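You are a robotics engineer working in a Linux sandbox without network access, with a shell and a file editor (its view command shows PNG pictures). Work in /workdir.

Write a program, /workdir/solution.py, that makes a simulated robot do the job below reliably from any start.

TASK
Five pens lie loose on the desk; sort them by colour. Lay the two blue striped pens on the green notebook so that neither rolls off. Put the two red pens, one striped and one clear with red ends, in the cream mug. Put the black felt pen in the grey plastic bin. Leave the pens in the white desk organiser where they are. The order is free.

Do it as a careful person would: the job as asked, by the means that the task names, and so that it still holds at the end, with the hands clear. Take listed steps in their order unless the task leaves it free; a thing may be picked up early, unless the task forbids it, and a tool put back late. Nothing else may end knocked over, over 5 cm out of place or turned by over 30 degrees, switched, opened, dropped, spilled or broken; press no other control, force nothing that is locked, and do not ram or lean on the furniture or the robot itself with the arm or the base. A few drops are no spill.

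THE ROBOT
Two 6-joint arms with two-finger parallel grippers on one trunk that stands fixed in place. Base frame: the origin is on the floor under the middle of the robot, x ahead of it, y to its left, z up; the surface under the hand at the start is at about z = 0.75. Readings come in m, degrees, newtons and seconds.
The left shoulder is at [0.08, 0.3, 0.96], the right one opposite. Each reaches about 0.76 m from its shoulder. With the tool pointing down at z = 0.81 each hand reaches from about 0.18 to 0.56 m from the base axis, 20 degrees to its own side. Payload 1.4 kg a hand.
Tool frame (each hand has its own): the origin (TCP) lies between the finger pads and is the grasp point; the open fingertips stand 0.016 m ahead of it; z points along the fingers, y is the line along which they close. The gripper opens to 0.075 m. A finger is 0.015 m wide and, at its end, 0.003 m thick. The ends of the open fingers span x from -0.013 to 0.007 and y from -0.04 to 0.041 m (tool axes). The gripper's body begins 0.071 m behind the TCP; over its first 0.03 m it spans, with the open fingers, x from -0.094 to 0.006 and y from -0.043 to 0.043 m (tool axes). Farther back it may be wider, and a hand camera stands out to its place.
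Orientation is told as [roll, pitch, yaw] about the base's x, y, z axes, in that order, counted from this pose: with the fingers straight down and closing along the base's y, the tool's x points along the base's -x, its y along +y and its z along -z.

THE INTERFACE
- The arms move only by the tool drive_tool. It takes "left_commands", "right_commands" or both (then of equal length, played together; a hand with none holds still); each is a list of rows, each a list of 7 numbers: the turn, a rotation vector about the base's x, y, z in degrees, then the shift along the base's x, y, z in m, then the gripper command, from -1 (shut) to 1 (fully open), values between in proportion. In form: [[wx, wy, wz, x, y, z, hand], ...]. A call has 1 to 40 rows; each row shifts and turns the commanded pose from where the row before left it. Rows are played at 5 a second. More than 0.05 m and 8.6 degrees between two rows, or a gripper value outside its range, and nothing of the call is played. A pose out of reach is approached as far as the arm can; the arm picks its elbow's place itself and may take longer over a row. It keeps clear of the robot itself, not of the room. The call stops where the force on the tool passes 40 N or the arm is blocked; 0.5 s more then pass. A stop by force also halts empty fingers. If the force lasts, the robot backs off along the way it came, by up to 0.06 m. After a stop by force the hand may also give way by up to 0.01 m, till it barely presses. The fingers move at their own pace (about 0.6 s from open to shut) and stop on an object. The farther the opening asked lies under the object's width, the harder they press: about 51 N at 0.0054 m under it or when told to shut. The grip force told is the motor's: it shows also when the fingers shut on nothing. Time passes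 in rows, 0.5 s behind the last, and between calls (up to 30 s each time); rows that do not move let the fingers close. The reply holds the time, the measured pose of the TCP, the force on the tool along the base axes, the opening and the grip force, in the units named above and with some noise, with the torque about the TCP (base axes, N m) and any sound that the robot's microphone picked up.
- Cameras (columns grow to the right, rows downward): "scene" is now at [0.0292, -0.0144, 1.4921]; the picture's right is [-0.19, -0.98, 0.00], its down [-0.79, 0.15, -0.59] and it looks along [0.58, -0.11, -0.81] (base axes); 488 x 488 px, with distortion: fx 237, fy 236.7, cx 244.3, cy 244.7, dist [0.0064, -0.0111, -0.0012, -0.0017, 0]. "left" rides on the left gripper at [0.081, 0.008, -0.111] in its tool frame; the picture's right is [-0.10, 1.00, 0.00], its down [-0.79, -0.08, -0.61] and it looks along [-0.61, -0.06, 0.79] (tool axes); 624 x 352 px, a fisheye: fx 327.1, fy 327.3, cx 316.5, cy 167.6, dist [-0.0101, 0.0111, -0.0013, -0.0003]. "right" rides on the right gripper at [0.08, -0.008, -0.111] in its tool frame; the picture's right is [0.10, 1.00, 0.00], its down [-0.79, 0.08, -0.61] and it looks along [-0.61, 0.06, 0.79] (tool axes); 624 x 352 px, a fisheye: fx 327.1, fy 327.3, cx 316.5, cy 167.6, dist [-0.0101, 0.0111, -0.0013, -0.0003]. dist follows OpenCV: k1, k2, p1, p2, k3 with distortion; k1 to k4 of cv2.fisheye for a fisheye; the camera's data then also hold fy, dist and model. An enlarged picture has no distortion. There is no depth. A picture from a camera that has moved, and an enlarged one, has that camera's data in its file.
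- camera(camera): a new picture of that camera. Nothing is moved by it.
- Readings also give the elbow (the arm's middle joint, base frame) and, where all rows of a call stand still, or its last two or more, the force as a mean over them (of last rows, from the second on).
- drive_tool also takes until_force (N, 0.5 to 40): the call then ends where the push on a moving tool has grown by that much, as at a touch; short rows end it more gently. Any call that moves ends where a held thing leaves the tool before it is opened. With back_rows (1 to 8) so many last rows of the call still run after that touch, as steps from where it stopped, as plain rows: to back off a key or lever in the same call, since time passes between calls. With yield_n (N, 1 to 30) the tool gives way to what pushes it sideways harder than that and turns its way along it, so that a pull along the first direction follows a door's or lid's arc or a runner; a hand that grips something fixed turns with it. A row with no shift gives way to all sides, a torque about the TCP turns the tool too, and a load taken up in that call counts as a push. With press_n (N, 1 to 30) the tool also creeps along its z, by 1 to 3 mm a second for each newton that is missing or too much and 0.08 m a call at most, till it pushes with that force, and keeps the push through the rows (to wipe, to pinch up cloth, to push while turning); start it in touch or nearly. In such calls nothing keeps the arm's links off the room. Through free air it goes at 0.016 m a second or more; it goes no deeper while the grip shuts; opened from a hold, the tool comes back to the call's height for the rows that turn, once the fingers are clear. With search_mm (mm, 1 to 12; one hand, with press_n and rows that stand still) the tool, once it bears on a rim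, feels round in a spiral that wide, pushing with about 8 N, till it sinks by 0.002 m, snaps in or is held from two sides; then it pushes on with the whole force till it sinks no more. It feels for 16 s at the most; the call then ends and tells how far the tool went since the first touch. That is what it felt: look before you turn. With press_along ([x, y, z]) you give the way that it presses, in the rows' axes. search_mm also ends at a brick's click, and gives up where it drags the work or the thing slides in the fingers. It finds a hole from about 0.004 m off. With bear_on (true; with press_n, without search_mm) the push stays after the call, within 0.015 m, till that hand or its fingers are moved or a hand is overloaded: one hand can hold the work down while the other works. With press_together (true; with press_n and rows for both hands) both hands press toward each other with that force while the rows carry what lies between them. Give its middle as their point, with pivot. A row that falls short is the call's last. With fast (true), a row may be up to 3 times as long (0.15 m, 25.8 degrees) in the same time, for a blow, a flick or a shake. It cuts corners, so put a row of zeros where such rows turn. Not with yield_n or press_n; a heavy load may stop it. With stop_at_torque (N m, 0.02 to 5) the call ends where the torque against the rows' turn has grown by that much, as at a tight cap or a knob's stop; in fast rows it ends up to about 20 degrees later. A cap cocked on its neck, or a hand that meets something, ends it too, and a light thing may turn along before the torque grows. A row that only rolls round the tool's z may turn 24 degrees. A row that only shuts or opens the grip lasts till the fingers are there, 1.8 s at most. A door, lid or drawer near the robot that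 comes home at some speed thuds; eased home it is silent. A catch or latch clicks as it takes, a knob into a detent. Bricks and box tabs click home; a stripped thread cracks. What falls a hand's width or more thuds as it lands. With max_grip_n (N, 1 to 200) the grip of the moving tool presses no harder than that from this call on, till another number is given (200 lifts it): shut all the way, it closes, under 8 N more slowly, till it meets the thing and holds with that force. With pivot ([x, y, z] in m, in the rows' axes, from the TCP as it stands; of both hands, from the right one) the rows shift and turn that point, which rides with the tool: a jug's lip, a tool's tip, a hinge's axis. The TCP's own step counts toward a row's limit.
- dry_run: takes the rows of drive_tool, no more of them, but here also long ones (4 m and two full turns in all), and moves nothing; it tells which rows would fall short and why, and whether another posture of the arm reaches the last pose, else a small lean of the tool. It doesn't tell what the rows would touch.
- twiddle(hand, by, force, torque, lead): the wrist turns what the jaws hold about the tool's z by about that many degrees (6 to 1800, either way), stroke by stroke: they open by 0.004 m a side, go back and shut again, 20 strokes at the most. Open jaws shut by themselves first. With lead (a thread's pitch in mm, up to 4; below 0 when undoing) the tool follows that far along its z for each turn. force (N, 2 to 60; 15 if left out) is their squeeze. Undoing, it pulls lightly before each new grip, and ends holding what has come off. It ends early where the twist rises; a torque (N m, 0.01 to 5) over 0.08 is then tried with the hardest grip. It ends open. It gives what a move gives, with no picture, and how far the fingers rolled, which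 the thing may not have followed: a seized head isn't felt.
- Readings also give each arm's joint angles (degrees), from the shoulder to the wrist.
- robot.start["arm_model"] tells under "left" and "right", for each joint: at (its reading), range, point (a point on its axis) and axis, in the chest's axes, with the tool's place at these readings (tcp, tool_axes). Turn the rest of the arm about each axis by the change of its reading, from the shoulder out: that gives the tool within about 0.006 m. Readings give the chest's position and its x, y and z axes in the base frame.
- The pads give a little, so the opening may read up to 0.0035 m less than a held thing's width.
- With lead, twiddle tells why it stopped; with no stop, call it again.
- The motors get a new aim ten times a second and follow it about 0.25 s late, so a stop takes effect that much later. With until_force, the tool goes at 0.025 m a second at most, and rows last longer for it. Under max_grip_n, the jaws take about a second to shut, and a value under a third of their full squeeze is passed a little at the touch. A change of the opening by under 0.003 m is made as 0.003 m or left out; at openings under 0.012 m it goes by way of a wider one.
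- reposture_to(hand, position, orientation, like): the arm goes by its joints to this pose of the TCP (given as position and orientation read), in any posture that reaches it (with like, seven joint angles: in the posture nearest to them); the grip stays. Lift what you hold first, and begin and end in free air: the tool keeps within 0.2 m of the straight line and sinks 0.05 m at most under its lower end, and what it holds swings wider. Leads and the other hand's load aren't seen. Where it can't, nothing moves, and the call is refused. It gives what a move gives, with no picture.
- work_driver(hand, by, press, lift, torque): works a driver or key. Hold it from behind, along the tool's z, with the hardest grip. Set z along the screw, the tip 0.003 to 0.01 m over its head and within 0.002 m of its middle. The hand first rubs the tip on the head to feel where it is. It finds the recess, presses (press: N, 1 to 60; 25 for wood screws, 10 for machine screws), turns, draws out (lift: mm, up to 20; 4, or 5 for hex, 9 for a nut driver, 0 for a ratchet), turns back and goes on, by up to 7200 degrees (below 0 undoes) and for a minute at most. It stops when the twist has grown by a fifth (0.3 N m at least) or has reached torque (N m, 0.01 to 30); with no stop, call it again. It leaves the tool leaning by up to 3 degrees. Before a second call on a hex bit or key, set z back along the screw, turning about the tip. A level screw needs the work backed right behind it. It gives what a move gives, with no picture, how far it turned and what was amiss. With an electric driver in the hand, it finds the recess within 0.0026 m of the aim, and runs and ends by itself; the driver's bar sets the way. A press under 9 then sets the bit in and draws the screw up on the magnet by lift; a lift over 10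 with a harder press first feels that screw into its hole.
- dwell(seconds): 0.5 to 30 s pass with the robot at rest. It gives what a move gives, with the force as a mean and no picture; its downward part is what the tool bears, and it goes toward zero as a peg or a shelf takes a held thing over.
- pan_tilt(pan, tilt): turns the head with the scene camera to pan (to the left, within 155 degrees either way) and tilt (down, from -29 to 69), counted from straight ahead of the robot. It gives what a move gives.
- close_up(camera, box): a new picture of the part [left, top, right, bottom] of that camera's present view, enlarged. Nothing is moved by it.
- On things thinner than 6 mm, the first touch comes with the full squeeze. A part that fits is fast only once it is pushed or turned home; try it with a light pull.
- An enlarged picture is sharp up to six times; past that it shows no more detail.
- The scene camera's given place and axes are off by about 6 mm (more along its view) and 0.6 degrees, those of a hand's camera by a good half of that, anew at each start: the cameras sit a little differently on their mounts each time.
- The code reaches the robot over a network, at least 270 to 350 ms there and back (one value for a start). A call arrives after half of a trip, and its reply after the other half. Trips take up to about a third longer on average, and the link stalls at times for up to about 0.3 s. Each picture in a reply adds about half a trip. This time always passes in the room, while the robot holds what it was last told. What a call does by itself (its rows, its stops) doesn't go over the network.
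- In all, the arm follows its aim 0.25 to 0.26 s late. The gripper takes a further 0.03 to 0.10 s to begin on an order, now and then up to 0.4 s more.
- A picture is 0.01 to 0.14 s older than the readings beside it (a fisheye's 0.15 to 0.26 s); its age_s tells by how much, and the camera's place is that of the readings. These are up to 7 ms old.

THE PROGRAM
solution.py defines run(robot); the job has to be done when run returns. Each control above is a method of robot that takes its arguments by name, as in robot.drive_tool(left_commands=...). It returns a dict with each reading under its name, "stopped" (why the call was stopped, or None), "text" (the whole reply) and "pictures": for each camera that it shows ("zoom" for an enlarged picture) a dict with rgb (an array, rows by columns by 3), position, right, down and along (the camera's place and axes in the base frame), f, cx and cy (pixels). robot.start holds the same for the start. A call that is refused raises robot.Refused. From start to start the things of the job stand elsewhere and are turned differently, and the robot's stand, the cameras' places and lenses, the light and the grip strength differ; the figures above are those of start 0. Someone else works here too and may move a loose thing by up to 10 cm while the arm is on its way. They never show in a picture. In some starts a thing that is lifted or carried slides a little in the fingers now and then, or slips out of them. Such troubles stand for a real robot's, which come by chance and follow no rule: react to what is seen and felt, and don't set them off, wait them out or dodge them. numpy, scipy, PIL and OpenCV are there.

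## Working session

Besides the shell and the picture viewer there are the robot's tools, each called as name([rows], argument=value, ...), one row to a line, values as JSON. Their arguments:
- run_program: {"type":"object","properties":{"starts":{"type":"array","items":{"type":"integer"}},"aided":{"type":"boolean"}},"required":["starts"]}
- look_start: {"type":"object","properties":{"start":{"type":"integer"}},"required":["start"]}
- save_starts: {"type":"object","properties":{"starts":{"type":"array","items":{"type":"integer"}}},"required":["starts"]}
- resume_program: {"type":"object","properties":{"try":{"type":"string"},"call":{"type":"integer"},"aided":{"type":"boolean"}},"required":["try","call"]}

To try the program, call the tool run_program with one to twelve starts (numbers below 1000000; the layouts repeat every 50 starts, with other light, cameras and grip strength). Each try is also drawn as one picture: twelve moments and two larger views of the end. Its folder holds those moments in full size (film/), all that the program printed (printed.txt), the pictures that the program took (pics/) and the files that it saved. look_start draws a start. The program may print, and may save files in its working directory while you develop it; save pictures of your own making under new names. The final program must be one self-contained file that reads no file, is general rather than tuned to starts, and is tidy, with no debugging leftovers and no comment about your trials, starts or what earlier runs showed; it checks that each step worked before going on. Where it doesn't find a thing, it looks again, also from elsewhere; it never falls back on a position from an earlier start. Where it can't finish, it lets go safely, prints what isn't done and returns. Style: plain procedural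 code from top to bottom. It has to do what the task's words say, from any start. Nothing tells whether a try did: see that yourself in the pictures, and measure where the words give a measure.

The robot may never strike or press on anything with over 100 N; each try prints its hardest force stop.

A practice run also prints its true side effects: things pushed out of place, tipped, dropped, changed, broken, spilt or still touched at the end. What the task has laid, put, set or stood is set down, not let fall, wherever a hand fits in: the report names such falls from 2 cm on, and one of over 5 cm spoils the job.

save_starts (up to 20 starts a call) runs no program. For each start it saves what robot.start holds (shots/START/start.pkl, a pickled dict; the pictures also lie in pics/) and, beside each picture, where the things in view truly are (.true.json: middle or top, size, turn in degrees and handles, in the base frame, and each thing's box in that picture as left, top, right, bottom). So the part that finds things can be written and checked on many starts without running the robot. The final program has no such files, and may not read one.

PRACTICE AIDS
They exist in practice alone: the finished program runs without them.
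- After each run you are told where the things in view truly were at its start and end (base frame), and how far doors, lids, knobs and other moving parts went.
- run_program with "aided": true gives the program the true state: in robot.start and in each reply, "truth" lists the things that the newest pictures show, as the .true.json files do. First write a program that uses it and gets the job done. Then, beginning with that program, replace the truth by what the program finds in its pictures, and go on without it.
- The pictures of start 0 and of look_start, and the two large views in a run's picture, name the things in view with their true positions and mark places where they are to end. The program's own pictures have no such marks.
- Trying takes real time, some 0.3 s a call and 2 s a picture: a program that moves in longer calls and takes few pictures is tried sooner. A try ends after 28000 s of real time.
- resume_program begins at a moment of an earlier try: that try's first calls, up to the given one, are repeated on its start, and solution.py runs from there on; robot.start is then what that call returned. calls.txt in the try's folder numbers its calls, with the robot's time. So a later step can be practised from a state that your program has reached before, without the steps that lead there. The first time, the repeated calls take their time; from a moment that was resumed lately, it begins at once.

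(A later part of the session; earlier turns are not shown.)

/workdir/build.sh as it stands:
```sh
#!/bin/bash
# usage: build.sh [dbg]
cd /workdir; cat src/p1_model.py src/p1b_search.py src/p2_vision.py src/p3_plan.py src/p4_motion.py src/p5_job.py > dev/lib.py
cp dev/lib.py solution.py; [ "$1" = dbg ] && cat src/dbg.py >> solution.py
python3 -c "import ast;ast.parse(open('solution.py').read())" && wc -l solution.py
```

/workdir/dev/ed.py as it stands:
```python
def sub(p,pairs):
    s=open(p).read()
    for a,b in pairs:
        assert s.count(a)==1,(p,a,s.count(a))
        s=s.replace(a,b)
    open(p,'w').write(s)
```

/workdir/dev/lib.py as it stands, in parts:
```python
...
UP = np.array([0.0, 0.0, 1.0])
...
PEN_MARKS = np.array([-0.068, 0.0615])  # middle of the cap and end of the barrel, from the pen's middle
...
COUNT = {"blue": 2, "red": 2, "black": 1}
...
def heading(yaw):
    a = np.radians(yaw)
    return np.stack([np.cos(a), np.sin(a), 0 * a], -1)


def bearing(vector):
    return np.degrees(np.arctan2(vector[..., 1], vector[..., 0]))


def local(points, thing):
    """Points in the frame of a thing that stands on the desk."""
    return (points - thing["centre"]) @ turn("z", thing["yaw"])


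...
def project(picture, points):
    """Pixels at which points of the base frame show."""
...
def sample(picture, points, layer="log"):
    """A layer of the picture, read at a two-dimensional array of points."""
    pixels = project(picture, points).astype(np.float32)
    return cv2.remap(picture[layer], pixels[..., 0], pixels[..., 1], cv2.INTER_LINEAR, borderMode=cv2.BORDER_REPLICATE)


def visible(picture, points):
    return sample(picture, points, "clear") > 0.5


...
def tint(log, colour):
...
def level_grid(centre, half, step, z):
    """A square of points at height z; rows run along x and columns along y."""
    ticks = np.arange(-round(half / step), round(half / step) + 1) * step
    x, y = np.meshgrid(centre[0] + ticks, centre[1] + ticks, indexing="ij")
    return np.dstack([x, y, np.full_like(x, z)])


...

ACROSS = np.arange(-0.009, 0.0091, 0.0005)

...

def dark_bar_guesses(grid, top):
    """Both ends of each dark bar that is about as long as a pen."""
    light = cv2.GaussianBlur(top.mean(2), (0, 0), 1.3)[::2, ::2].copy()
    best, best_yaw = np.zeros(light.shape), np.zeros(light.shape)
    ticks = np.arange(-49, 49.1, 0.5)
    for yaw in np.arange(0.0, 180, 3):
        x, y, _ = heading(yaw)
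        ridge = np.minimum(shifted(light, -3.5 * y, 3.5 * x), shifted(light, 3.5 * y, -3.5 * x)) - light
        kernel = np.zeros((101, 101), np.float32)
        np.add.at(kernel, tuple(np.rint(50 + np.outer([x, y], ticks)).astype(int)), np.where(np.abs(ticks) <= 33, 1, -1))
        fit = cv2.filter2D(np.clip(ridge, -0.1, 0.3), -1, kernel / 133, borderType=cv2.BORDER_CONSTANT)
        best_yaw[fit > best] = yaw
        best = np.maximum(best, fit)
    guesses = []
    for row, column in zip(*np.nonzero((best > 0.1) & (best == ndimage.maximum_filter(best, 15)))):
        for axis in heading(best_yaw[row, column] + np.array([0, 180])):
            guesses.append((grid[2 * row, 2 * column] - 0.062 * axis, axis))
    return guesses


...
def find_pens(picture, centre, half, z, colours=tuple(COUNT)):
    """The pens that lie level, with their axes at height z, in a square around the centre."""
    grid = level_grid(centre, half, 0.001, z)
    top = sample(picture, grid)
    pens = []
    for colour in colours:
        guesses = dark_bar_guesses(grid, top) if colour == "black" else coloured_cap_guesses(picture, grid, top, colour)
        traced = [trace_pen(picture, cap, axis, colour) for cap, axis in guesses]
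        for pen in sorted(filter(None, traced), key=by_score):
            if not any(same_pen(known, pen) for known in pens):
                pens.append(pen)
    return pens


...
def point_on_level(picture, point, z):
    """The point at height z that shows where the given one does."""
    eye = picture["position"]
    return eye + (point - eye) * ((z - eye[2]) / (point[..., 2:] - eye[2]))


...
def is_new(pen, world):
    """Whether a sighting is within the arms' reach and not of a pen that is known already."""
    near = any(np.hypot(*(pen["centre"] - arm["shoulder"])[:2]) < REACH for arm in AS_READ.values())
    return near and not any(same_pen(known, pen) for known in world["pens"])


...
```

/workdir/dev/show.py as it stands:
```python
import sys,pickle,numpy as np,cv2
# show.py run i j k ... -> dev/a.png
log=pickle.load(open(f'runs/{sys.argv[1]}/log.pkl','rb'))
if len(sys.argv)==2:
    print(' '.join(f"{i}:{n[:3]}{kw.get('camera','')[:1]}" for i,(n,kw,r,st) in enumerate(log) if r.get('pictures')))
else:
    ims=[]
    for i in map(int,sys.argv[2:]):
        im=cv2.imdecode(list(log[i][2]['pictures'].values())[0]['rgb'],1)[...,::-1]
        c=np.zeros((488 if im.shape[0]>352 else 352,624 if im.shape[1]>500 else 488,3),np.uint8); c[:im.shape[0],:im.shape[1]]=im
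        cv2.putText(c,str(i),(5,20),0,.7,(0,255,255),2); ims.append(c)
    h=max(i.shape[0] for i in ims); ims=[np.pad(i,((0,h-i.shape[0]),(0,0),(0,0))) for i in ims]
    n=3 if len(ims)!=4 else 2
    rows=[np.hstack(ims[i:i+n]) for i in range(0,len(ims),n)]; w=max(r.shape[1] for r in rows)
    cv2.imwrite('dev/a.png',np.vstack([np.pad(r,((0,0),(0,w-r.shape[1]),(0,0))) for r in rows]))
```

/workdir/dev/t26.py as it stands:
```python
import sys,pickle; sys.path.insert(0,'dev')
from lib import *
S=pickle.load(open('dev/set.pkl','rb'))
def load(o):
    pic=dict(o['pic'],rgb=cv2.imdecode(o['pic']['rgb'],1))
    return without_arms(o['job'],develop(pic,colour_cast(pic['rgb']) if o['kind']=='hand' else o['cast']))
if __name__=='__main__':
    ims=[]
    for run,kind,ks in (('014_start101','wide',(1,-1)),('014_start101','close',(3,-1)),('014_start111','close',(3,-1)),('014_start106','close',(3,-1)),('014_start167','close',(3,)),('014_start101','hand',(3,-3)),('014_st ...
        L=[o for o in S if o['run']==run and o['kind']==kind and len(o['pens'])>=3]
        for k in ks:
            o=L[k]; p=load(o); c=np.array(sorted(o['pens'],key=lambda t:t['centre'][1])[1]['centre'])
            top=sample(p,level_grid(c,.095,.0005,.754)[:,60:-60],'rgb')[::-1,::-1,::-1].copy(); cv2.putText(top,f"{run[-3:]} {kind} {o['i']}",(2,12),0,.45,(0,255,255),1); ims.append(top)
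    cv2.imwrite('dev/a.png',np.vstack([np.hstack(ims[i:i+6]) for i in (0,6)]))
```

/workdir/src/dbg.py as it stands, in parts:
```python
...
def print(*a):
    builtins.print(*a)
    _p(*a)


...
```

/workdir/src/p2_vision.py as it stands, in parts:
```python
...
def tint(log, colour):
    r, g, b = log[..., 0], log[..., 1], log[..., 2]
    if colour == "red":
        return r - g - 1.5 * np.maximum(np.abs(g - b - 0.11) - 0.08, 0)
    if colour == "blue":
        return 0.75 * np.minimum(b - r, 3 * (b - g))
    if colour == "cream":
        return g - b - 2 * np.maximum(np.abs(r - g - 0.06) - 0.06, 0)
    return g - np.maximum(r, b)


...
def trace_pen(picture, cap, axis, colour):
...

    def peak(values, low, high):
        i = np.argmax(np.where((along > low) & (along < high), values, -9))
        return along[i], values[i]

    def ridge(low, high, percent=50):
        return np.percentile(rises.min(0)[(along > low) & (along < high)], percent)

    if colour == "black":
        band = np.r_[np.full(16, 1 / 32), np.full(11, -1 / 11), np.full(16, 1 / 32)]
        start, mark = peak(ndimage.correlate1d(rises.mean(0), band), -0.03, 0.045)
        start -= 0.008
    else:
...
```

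View /workdir/dev/a.png

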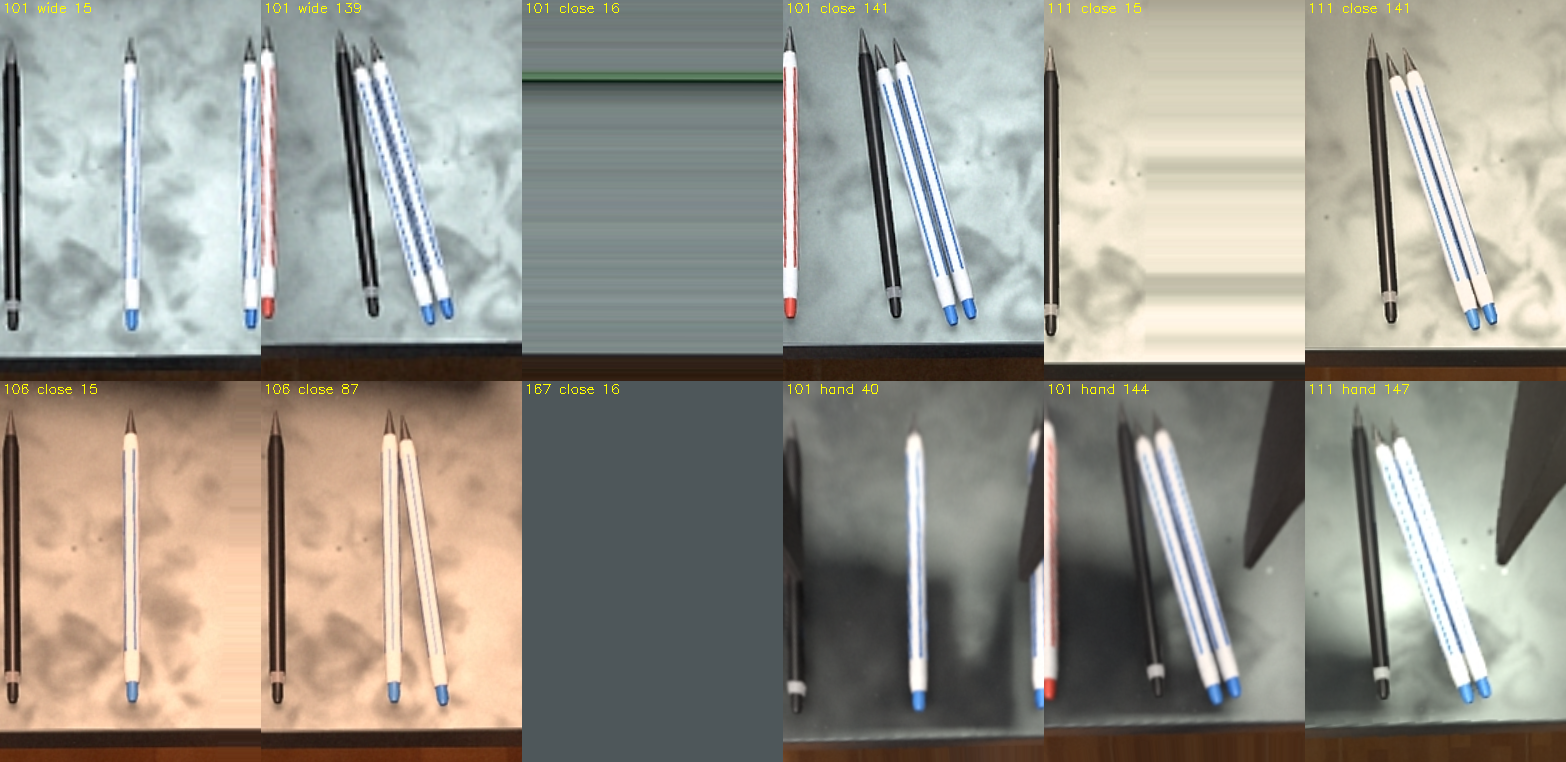

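```bash
cd /workdir && cp dev/lib.py dev/lib_v2.py && cp -r src src_v2 && python3 - <<'E'
p='src/p2_vision.py'; s=open(p).read()
a=s.index("ACROSS = np.arange"); b=s.index("def dark_bar_guesses")
s=s[:a]+'''ACROSS = np.linspace(-0.006, 0.006, 17)


def pen_strips(picture, cap, yaws, along):
    """The picture on strips that leave the cap at these headings: heading by along by across by colour."""
    axes = heading(np.atleast_1d(yaws))[:, None, None]
    points = cap + along[:, None, None] * axes + ACROSS[:, None] * np.cross(UP, axes)
    return sample(picture, points.reshape(len(axes), -1, 3)).reshape(points.shape)


def straightness(picture, cap, yaws, first=0.012, last=0.12):
    """How steadily edges, light or dark, run along both sides of such strips (0 to 1)."""
    strips = pen_strips(picture, cap, yaws, np.linspace(first, last, 30))
    edges = np.tanh((strips[:, :, 2:] - strips[:, :, :-2]) / 0.15).mean(1) ** 2
    return np.sqrt(np.minimum(edges[:, :6].mean((1, 2)), edges[:, -6:].mean((1, 2))))


def centre_on_pen(picture, cap, yaw, colour):
    """Turn a rough guess along the barrel and shift it to the middle of the coloured cap or the black barrel."""
    for reach in 4, 1.5:
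        along = np.linspace(0.02, 0.11, 30) if colour == "black" else np.linspace(-0.003, 0.003, 7)
        yaws, pivot = yaw + np.linspace(-reach, reach, 21), cap + along.mean() * heading(yaw)
        strips = pen_strips(picture, pivot, yaws, np.linspace(0.012, 0.12, 55) - along.mean())
        yaw = yaws[(np.diff(strips.mean(1), axis=1) ** 2).sum((1, 2)).argmax()]
        section = pen_strips(picture, pivot, yaw, along - along.mean())[0].mean(0)
        weight = -section.mean(1) if colour == "black" else tint(section, colour)
        weight = np.clip(weight - max(weight[:7].min(), weight[-7:].min()), 1e-6, 0.3) * (np.abs(ACROSS) < 0.005)
        cap = pivot - along.mean() * heading(yaw) + ACROSS @ weight / weight.sum() * heading(yaw + 90)
    return cap, yaw


def trace_pen(picture, cap, yaw, colour):
    """Measure the cap and the end of the barrel from a rough guess; None if no such pen lies there."""
    cap, yaw = centre_on_pen(picture, cap, yaw, colour)
    along = np.arange(-0.06, 0.2, 0.0005)
    strip = pen_strips(picture, cap, yaw, along)[0]
    core = strip[:, 5:-5].mean(1)
    light = -core.mean(1) if colour == "black" else core.max(1)

    def peak(values, kernel, low, high):
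        values = np.where((along > low) & (along < high), ndimage.correlate1d(values, kernel), -9)
        return along[values.argmax()], values.max()

    if colour == "black":
        band, mark = peak(light, np.r_[np.full(12, 1 / 24), np.full(11, -1 / 11), np.full(12, 1 / 24)], -0.03, 0.045)
        start = band - 0.008
    else:
        start, mark = peak(tint(core, colour), np.full(21, 1 / 21), -0.008, 0.008)
    end, drop = peak(light, np.r_[np.ones(10), 0, -np.ones(10)] / 10, start + 0.117, start + 0.142)
    marks = cap + np.outer([start, end], heading(yaw))
    body, before, beyond = (straightness(picture, marks[0], yaw, *span)[0]
                            for span in ((0.012, 0.12), (-0.035, -0.008), (0.145, 0.175)))
    return {"colour": colour, "centre": marks.mean(0) - PEN_MARKS.mean() * heading(yaw), "marks": marks,
            "yaw": bearing(heading(yaw)), "score": mark, "f": [body, before, beyond, mark, drop, end - start]} if visible(picture, marks[None]).all() else None


def coloured_cap_guesses(picture, grid, top, colour):
    """Each small spot of the colour, with the heading at which a barrel leaves it."""
    strength = cv2.GaussianBlur(np.maximum(tint(top, colour), 0), (0, 0), 1.5)
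    spots = ((strength == ndimage.maximum_filter(strength, 7)) & (strength > 0.2 + cv2.blur(strength, (31, 31)))
             & visible(picture, grid))
    yaws = np.arange(0, 360, 1.5)
    return [(cap, yaws[straightness(picture, cap, yaws).argmax()]) for cap in grid[spots]]


'''+s[b:]
s=s.replace('''        for axis in heading(best_yaw[row, column] + np.array([0, 180])):
            guesses.append((grid[2 * row, 2 * column] - 0.062 * axis, axis))
''','''        for yaw in best_yaw[row, column] + np.array([0, 180]):
            guesses.append((grid[2 * row, 2 * column] - 0.062 * heading(yaw), yaw))
''').replace("[trace_pen(picture, cap, axis, colour) for cap, axis in guesses]","[trace_pen(picture, cap, yaw, colour) for cap, yaw in guesses]")
open(p,'w').write(s)
E
bash build.sh dbg; cat > dev/t27.py <<'E'
# all candidates with features and labels
import sys,pickle,time; sys.path.insert(0,'dev')
from t26 import *
import lib
from multiprocessing import Pool
cv2.setNumThreads(1)
def one(o):
    p=load(o); eye=np.array(p['position']); al=np.array(p['along'])
    if o['kind']=='hand': al=al-.25*np.array(p['down'])
    c=eye+al*(.754-eye[2])/al[2]; half={'wide':.38,'close':.17,'hand':.2}[o['kind']]
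    grid=level_grid(c,half,.001,.754); top=sample(p,grid); C=[]
    for col in COUNT:
        G=dark_bar_guesses(grid,top) if col=='black' else coloured_cap_guesses(p,grid,top,col)
        C+=[t for t in (trace_pen(p,cap,yaw,col) for cap,yaw in G) if t]
    T=[]
    for t in o['pens']:
        if t['centre'][2]>.772: continue
        tc=point_on_level(p,np.array(t['centre']),.754); ends=tc+np.outer([-.077,-.03,0,.03,.077],heading(t['yaw']+90))
        T.append(dict(c=tc,yaw=t['yaw']+90,name=t['name'],vis=visible(p,ends[None]).all() and np.abs(ends-c)[:,:2].max()<half and not .756<t['centre'][2]<.76))
    return dict(id=(o['run'][4:],o['i']),kind=o['kind'],C=C,T=T)
if __name__=='__main__':
    t=time.time()
    with Pool(2) as P: R=P.map(one,S,8)
    pickle.dump(R,open('dev/cands.pkl','wb')); print(time.time()-t)
E
cat > dev/t28.py <<'E'
import sys,pickle; sys.path.insert(0,'dev')
from lib import *
np.set_printoptions(suppress=True,precision=2,linewidth=200)
R=pickle.load(open('dev/cands.pkl','rb'))
from collections import defaultdict
pos=defaultdict(list);neg=defaultdict(list);miss=defaultdict(list)
for r in R:
    used=set(); ok=lambda c,t:(c['colour']=='black')==(t['name']=='felt pen') and abs((c['yaw']-t['yaw']+90)%180-90)<6
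    sh=[np.zeros(3)]+[t['c']-c['centre'] for t in r['T'] for c in r['C'] if ok(c,t) and np.linalg.norm(t['c']-c['centre'])<.035 and c['score']>.35]
    def m(t,s): return [c for c in r['C'] if ok(c,t) and (np.abs(local(c['centre']+s,dict(centre=t['c'],yaw=t['yaw'])))[:2]<[.008,.004]).all()]
    s=max(sh,key=lambda s:sum(max([c['score'] for c in m(t,s)],default=0) for t in r['T'])-np.linalg.norm(s))
    for t in r['T']:
        M=m(t,s); used|={id(c) for c in M}
        if not t['vis']: continue
        if M: c=max(M,key=lambda c:c['score']); pos[r['kind'],c['colour']+t['name'][0]].append((np.r_[c['f'][:5],c['f'][5]*1000-129.5,(c['yaw']-t['yaw']+90)%180-90],r['id']))
        else: miss[r['kind'],t['name'][:5]].append(r['id'])
    for c in r['C']:
        if id(c) not in used and is_new(c,{'pens':[]}): neg[r['kind'],c['colour']].append((np.r_[c['f'][:5],c['f'][5]*1000-129.5],r['id'],c['centre'][:2],round(c['yaw'])))
if __name__=='__main__':
  print('body before beyond mark drop len yaw')
  for k in sorted(pos):
    X=np.array([x for x,_ in pos[k]]); print(k,len(X),'p2',np.percentile(X,2,0),'med',np.median(X,0),'p98',np.percentile(X,98,0))
  for k in sorted(miss): print('miss',k,len(miss[k]),miss[k][:5])
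  for k in sorted(neg):
    N=[n for n in neg[k] if n[0][0]>.3 and n[0][3]>.25 and n[0][4]>.08 and max(n[0][1:3])<.8*n[0][0]]; print('neg',k,len(neg[k]),len(N))
    for n in sorted(N,key=lambda n:-n[0][0]*n[0][3])[:3]: print('    ',*n)
E
OMP_NUM_THREADS=1 python3 dev/t27.py && python3 dev/t28.py
```

```text
1366 solution.py
125.85735201835632
body before beyond mark drop len yaw
('close', 'blackf') 35 p2 [ 0.81  0.02  0.02  0.77  0.6  -1.5  -0.55] med [ 0.84  0.05  0.16  0.86  0.66 -0.5  -0.25] p98 [0.89 0.09 0.18 0.91 0.75 0.   0.25]
('close', 'blues') 46 p2 [ 0.44  0.01  0.01  0.32  0.6  -1.   -0.72] med [ 0.62  0.06  0.04  0.52  0.91 -0.5  -0.22] p98 [0.67 0.08 0.08 0.7  1.21 0.5  0.3 ]
('close', 'redc') 11 p2 [ 0.69  0.02  0.03  0.48  0.43 -2.   -0.55] med [ 0.7   0.03  0.04  0.53  0.49 -1.   -0.25] p98 [ 0.7   0.1   0.06  0.56  0.53 -0.5   0.25]
('close', 'reds') 24 p2 [ 0.63  0.02  0.03  0.52  0.52 -1.   -0.55] med [ 0.67  0.05  0.04  0.71  0.77  0.   -0.25] p98 [0.69 0.09 0.07 0.76 0.86 0.27 0.25]
('hand', 'blackf') 103 p2 [ 0.4   0.02  0.01  0.17  0.2  -9.42 -5.74] med [ 0.74  0.06  0.05  0.78  0.42 -2.    0.  ] p98 [0.89 0.14 0.18 1.08 0.73 2.48 1.95]
('hand', 'blues') 179 p2 [ 0.22  0.01  0.01  0.28  0.25 -4.72 -5.15] med [0.58 0.06 0.05 0.49 0.72 0.5  0.05] p98 [0.81 0.16 0.15 0.68 1.08 4.5  1.97]
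('hand', 'redc') 67 p2 [ 0.3   0.02  0.01  0.35  0.19 -5.52 -1.47] med [0.66 0.06 0.04 0.49 0.47 0.5  0.4 ] p98 [ 0.8   0.21  0.2   0.54  0.72 12.    3.2 ]
('hand', 'reds') 111 p2 [ 0.26  0.01  0.01  0.4   0.19 -7.2  -0.96] med [0.65 0.06 0.04 0.64 0.67 0.   0.1 ] p98 [ 0.84  0.23  0.09  0.84  0.88 11.5   2.05]
('wide', 'blackf') 84 p2 [ 0.84  0.02  0.01  0.6   0.42 -2.   -0.55] med [ 0.88  0.05  0.05  0.78  0.65 -0.5  -0.05] p98 [0.92 0.1  0.17 1.1  0.94 0.   0.58]
('wide', 'blues') 134 p2 [ 0.31  0.01  0.01  0.24  0.42 -2.5  -0.95] med [ 0.47  0.05  0.03  0.37  0.7  -0.5   0.15] p98 [0.81 0.1  0.16 0.56 1.06 1.5  0.9 ]
('wide', 'redc') 36 p2 [ 0.51  0.02  0.02  0.4   0.28 -3.15 -0.45] med [ 0.71  0.05  0.04  0.44  0.42 -1.5   0.25] p98 [0.78 0.11 0.07 0.48 0.59 0.   0.9 ]
('wide', 'reds') 73 p2 [ 0.53  0.01  0.02  0.39  0.5  -2.   -0.55] med [ 0.7   0.04  0.04  0.56  0.67  0.   -0.15] p98 [0.76 0.13 0.06 0.68 0.89 1.   0.55]
miss ('hand', 'clear') 15 [('start101', 36), ('start101', 103), ('start111', 28), ('start111', 31), ('start111', 102)]
miss ('hand', 'felt ') 6 [('start111', 102), ('start167', 38), ('start106', 93), ('start57', 36), ('start57', 52)]
miss ('hand', 'strip') 52 [('start101', 46), ('start101', 113), ('start101', 113), ('start111', 28), ('start111', 31)]
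neg ('close', 'black') 1050 18
     [ 0.59  0.06  0.14  0.79  0.28 11.  ] ('start101', 140) [0.3  0.02] 16
     [ 0.57  0.09  0.16  0.8   0.29 11.5 ] ('start101', 141) [0.3  0.02] 16
     [  0.85   0.09   0.03   0.31   1.14 -12.5 ] ('start3', 395) [ 0.65 -0.06] -168
neg ('close', 'blue') 1 0
neg ('close', 'red') 36 0
neg ('hand', 'black') 2940 100
     [0.61 0.12 0.03 1.09 0.45 1.5 ] ('start106', 100) [0.37 0.04] -6
     [ 0.76  0.12  0.03  0.76  0.47 -4.  ] ('start3', 124) [0.36 0.02] 0
     [ 0.65  0.03  0.08  0.59  0.35 -3.  ] ('start57', 52) [0.42 0.02] 0
neg ('hand', 'blue') 35 14
     [ 0.65  0.03  0.05  0.84  0.33 -3.5 ] ('start57', 55) [ 0.41 -0.09] 0
     [ 0.62  0.03  0.04  0.77  0.38 -3.  ] ('start62', 54) [ 0.41 -0.09] 0
     [ 0.69  0.02  0.05  0.62  0.39 -4.5 ] ('start62', 54) [ 0.41 -0.04] 0
neg ('hand', 'red') 86 11
     [ 0.71  0.04  0.02  0.64  0.58 -1.5 ] ('start63', 34) [0.31 0.09] 0
     [  0.58   0.19   0.1    0.76   0.11 -12.5 ] ('start106', 34) [0.37 0.11] -6
     [ 0.78  0.09  0.05  0.53  0.46 12.  ] ('start111', 28) [0.37 0.14] 0
neg ('wide', 'black') 3744 176
     [ 0.63  0.05  0.07  0.78  0.23 11.5 ] ('start101', 139) [0.3  0.02] 16
     [ 0.62  0.06  0.09  0.79  0.26 10.5 ] ('start101', 138) [0.3  0.02] 16
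     [ 0.35  0.24  0.15  1.17  0.1  -7.  ] ('start101', 91) [0.7  0.16] -165
neg ('wide', 'blue') 1 0
neg ('wide', 'red') 304 0
```

```bash
cd /workdir && cat > dev/t29.py <<'E'
import sys; sys.path.insert(0,'dev')
from t26 import *
R={r['id']:r for r in pickle.load(open('dev/cands.pkl','rb'))}
ims=[]
for a in sys.argv[1:]:
    s,i=a.split(':'); o=[o for o in S if o['run'].endswith('start'+s) and o['i']==int(i)][0]; p=load(o); r=R['start'+s,int(i)]
    im=p['rgb'][...,::-1].copy(); im[p['clear']<.5,1]//=2
    for c in r['C']:
        if c['f'][0]>.3 and c['f'][3]>.3 and c['f'][4]>.1 and max(c['f'][1:3])<.8*c['f'][0]:
            for q in project(p,c['marks']): cv2.circle(im,tuple(int(v) for v in q),3,{'red':(0,255,255),'blue':(0,255,0),'black':(255,0,255)}[c['colour']],1)
    cv2.putText(im,a,(5,15),0,.5,(0,255,255),1); c=np.zeros((352,624,3),np.uint8); im=im[68:420] if im.shape[0]>352 else im; c[:,:im.shape[1]]=im; ims.append(c[:,50:570])
cv2.imwrite('dev/a.png',np.vstack([np.hstack(ims[i:i+3]) for i in range(0,len(ims),3)]))
E
python3 dev/t29.py 101:36 101:103 111:28 111:102 101:46 101:113 57:52 106:93 101:140
```

```text
(no output)
```

View /workdir/dev/a.png

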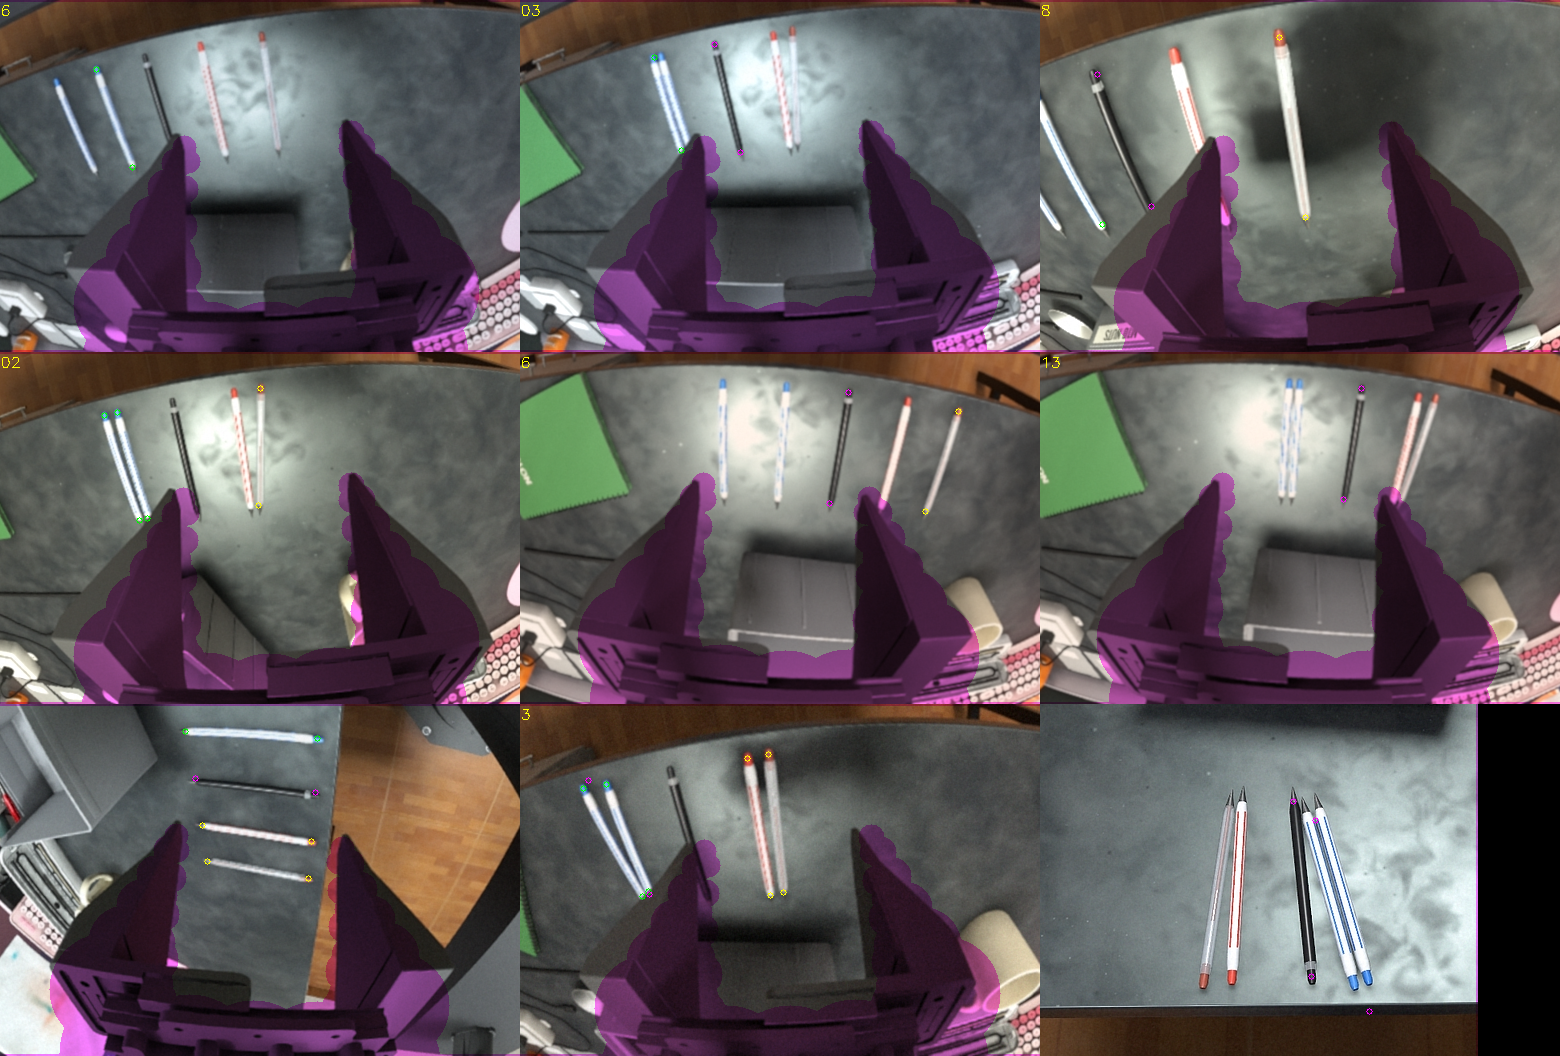

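```bash
cd /workdir && python3 - <<'E'
import sys; sys.path.insert(0,'dev')
from ed import sub
sub('src/p2_vision.py',[
('''    def peak(values, kernel, low, high):
        values = np.where((along > low) & (along < high), ndimage.correlate1d(values, kernel), -9)
        return along[values.argmax()], values.max()

    if colour == "black":
        band, mark = peak(light, np.r_[np.full(12, 1 / 24), np.full(11, -1 / 11), np.full(12, 1 / 24)], -0.03, 0.045)
        start = band - 0.008
    else:
        start, mark = peak(tint(core, colour), np.full(21, 1 / 21), -0.008, 0.008)
    end, drop = peak(light, np.r_[np.ones(10), 0, -np.ones(10)] / 10, start + 0.117, start + 0.142)
''','''    def peak(values, low, high):
        values = np.where((along > low) & (along < high), values, -9)
        return along[values.argmax()], values.max()

    if colour == "black":
        band, mark = peak(np.minimum(np.roll(barrel, 12), np.roll(barrel, -12)) - barrel, -0.03, 0.045)
        start = band - 0.008
    else:
        start, mark = peak(ndimage.uniform_filter1d(tint(core, colour), 21), -0.008, 0.008)
    end, drop = peak(np.roll(barrel, 6) - np.roll(barrel, -6), start + 0.113, start + 0.146)
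'''),
('''    strip = pen_strips(picture, cap, yaw, along)[0]
    core = strip[:, 5:-5].mean(1)
    light = -core.mean(1) if colour == "black" else core.max(1)
''','''    core = pen_strips(picture, cap, yaw, along)[0, :, 5:-5].mean(1)
    barrel = ndimage.uniform_filter1d(-core.mean(1) if colour == "black" else core.max(1), 11)
'''),
("strength > 0.2 + cv2.blur","strength > 0.14 + cv2.blur"),
("return r - g - 1.5 * np.maximum(np.abs(g - b - 0.11) - 0.08, 0)","return r - g - 1.5 * np.maximum(np.abs(g - b - 0.12) - 0.13, 0)"),
])
E
bash build.sh dbg; sed -i "s/return dict(id=(o\['run'\]\[4:\],o\['i'\]),kind=o\['kind'\]/return dict(id=(o['run'][4:],o['i']),kind='low' if eye[2]<1.0 else o['kind']/" dev/t27.py
sed -i 's/n\[0\]\[0\]>.3 and n\[0\]\[3\]>.25 and n\[0\]\[4\]>.08 and max(n\[0\]\[1:3\])<.8/n[0][0]>(.4 if k[1]=="black" else .2) and n[0][3]>(.35 if k[1]=="black" else .2) and n[0][4]>.12 and max(n[0][1:3])<.7/; s/<\[.008,.004\]/<([.012,.004] if r["kind"] in ("close","wide") else [.016,.009])/' dev/t28.py
OMP_NUM_THREADS=1 python3 dev/t27.py && python3 dev/t28.py
for s in 101 111 106; do python3 dev/show.py 014_start$s 10; cp dev/a.png dev/m$s.png; done; python3 -c "
import cv2,numpy as np
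cv2.imwrite('dev/a.png',np.hstack([cv2.imread(f'dev/m{s}.png') for s in (101,111,106)]))"
```

```text
1365 solution.py
178.54097867012024
body before beyond mark drop len yaw
('close', 'blackf') 35 p2 [ 0.81  0.02  0.01  0.74  0.6  -2.   -0.55] med [ 0.84  0.06  0.16  0.82  0.66 -0.5  -0.25] p98 [0.89 0.09 0.18 0.86 0.75 0.   0.25]
('close', 'blues') 46 p2 [ 0.44  0.01  0.01  0.32  0.6  -1.   -0.72] med [ 0.62  0.06  0.04  0.52  0.91 -0.5  -0.22] p98 [0.67 0.08 0.08 0.7  1.23 0.5  0.3 ]
('close', 'redc') 11 p2 [ 0.69  0.02  0.03  0.48  0.44 -2.   -0.55] med [ 0.7   0.03  0.04  0.53  0.5  -1.   -0.25] p98 [ 0.71  0.1   0.06  0.56  0.55 -0.1   0.25]
('close', 'reds') 24 p2 [ 0.63  0.02  0.03  0.52  0.53 -1.   -0.55] med [ 0.67  0.05  0.04  0.71  0.77  0.   -0.25] p98 [0.69 0.09 0.07 0.76 0.86 0.5  0.25]
('hand', 'blackf') 49 p2 [ 0.64  0.02  0.02  0.48  0.27 -3.   -5.61] med [ 0.81  0.06  0.06  0.66  0.43 -1.5   0.  ] p98 [0.9  0.16 0.19 0.85 0.75 1.56 1.95]
('hand', 'blues') 73 p2 [ 0.18  0.02  0.01  0.15  0.4  -1.78 -4.96] med [0.52 0.07 0.05 0.39 0.72 0.   0.  ] p98 [0.8  0.13 0.14 0.5  1.06 8.7  1.93]
('hand', 'redc') 21 p2 [ 0.37  0.03  0.01  0.35  0.3  -3.3  -0.82] med [ 0.59  0.06  0.04  0.41  0.44 -0.5   1.1 ] p98 [0.78 0.14 0.12 0.47 0.59 7.   2.55]
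('hand', 'reds') 46 p2 [ 0.28  0.02  0.01  0.19  0.1  -1.55 -0.71] med [ 0.62  0.07  0.04  0.54  0.66 -0.5   0.15] p98 [ 0.82  0.21  0.3   0.69  0.84 16.    2.2 ]
('low', 'blackf') 58 p2 [  0.34   0.02   0.01   0.04   0.2  -11.65  -5.4 ] med [ 0.73  0.06  0.04  0.79  0.45 -1.5   0.  ] p98 [0.89 0.13 0.16 1.14 0.78 3.36 1.95]
('low', 'blues') 121 p2 [  0.24   0.01   0.01   0.39   0.24 -10.6   -5.05] med [0.61 0.05 0.04 0.56 0.72 0.5  0.15] p98 [0.8  0.16 0.15 0.77 1.12 5.5  2.63]
('low', 'redc') 51 p2 [ 0.26  0.01  0.01  0.37  0.17 -6.   -1.6 ] med [0.67 0.07 0.04 0.5  0.5  1.5  0.45] p98 [ 0.8   0.23  0.2   0.73  0.81 13.    3.8 ]
('low', 'reds') 68 p2 [ 0.26  0.01  0.01  0.52  0.15 -9.48 -1.03] med [0.66 0.06 0.04 0.68 0.7  0.25 0.05] p98 [ 0.84  0.21  0.09  0.86  0.91 13.83  2.16]
('wide', 'blackf') 84 p2 [ 0.85  0.02  0.01  0.59  0.42 -1.67 -0.55] med [ 0.88  0.05  0.05  0.8   0.65 -0.5  -0.05] p98 [0.92 0.1  0.17 1.1  0.95 0.5  0.58]
('wide', 'blues') 134 p2 [ 0.31  0.01  0.01  0.24  0.42 -2.5  -0.95] med [ 0.47  0.05  0.03  0.37  0.7  -0.5   0.15] p98 [0.81 0.1  0.16 0.56 1.08 1.5  0.9 ]
('wide', 'redc') 36 p2 [ 0.51  0.02  0.02  0.4   0.28 -3.5  -0.4 ] med [ 0.71  0.05  0.04  0.44  0.43 -1.5   0.2 ] p98 [0.78 0.11 0.07 0.48 0.6  0.   0.9 ]
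('wide', 'reds') 73 p2 [ 0.54  0.01  0.02  0.39  0.5  -2.   -0.55] med [ 0.71  0.04  0.04  0.56  0.69  0.   -0.15] p98 [0.76 0.13 0.06 0.68 0.89 1.   0.55]
miss ('hand', 'clear') 4 [('start101', 36), ('start101', 103), ('start111', 102), ('start106', 40)]
miss ('hand', 'felt ') 1 [('start111', 102)]
miss ('hand', 'strip') 28 [('start101', 46), ('start101', 113), ('start101', 113), ('start111', 44), ('start111', 102)]
miss ('low', 'clear') 6 [('start106', 34), ('start106', 37), ('start57', 55), ('start63', 19), ('start63', 38)]
miss ('low', 'felt ') 1 [('start167', 38)]
miss ('low', 'strip') 6 [('start111', 31), ('start63', 19), ('start63', 19), ('start63', 38), ('start63', 38)]
neg ('close', 'black') 1131 0
neg ('close', 'blue') 78 2
     [ 0.59  0.19  0.06  0.22  1.59 -1.5 ] ('start101', 140) [0.29 0.01] -164
     [ 0.42  0.11  0.06  0.21  1.5  -0.5 ] ('start111', 141) [0.34 0.01] -162
neg ('close', 'red') 510 45
     [ 0.59  0.17  0.09  0.26  1.01 -3.5 ] ('start101', 141) [0.29 0.09] -180
     [ 0.57  0.19  0.12  0.25  1.02 -4.5 ] ('start101', 94) [0.29 0.09] -180
     [ 0.57  0.11  0.1   0.25  1.02 -1.5 ] ('start101', 94) [0.29 0.09] 180
neg ('hand', 'black') 1650 2
     [  0.43   0.19   0.02   0.39   0.14 -14.  ] ('start57', 306) [ 0.29 -0.46] 90
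     [  0.43   0.2    0.02   0.38   0.14 -14.  ] ('start57', 306) [ 0.29 -0.46] 90
neg ('hand', 'blue') 15 9
     [ 0.25  0.03  0.03  0.51  0.2  15.  ] ('start57', 586) [ 0.42 -0.07] 6
     [ 0.25  0.04  0.03  0.49  0.14 10.  ] ('start57', 517) [ 0.42 -0.07] 6
     [  0.24   0.03   0.09   0.5    0.15 -16.  ] ('start57', 115) [ 0.41 -0.07] 8
neg ('hand', 'red') 1844 19
     [0.65 0.11 0.11 0.46 0.52 2.  ] ('start106', 106) [0.37 0.12] -8
     [0.38 0.07 0.08 0.45 0.46 7.  ] ('start111', 102) [0.37 0.09] -7
     [  0.49   0.23   0.24   0.31   0.13 -13.5 ] ('start57', 457) [ 0.32 -0.29] 89
neg ('low', 'black') 1328 5
     [0.6  0.12 0.03 1.06 0.47 2.  ] ('start106', 100) [0.37 0.04] -6
     [ 0.55  0.18  0.03  0.63  0.21 -7.  ] ('start63', 34) [ 0.2  -0.14] -90
     [0.68 0.03 0.17 0.43 0.17 9.5 ] ('start57', 736) [ 0.39 -0.15] 7
neg ('low', 'blue') 51 7
     [0.77 0.08 0.1  0.58 0.96 0.  ] ('start106', 100) [ 0.36 -0.02] -4
     [  0.81   0.22   0.04   0.28   0.19 -13.  ] ('start111', 96) [ 0.36 -0.07] 178
     [  0.8    0.23   0.04   0.28   0.2  -13.  ] ('start111', 96) [ 0.36 -0.07] 178
neg ('low', 'red') 1271 65
     [  0.58   0.19   0.1    0.76   0.9  -16.5 ] ('start106', 34) [0.37 0.11] -6
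     [  0.56   0.09   0.04   0.54   0.83 -15.5 ] ('start106', 103) [0.37 0.12] -9
     [  0.37   0.23   0.13   0.58   0.76 -11.5 ] ('start106', 100) [0.37 0.12] -9
neg ('wide', 'black') 3742 4
     [ 0.41  0.16  0.06  0.36  0.14 -9.5 ] ('start3', 168) [ 0.37 -0.36] -64
     [  0.41   0.15   0.05   0.36   0.15 -10.5 ] ('start3', 228) [ 0.37 -0.36] -64
     [  0.42   0.16   0.03   0.35   0.13 -10.5 ] ('start3', 401) [ 0.37 -0.36] -64
neg ('wide', 'blue') 18 1
     [ 0.62  0.12  0.06  0.23  1.59 -3.  ] ('start101', 138) [0.29 0.01] -164
neg ('wide', 'red') 4558 29
     [  0.55   0.19   0.35   0.33   0.22 -16.5 ] ('start106', 85) [ 0.2  -0.33] -90
     [ 0.6   0.22  0.14  0.28  0.29 -8.5 ] ('start7', 191) [ 0.21 -0.4 ] -90
     [ 0.54  0.3   0.21  0.29  0.14 -6.5 ] ('start7', 336) [ 0.21 -0.4 ] -90
```

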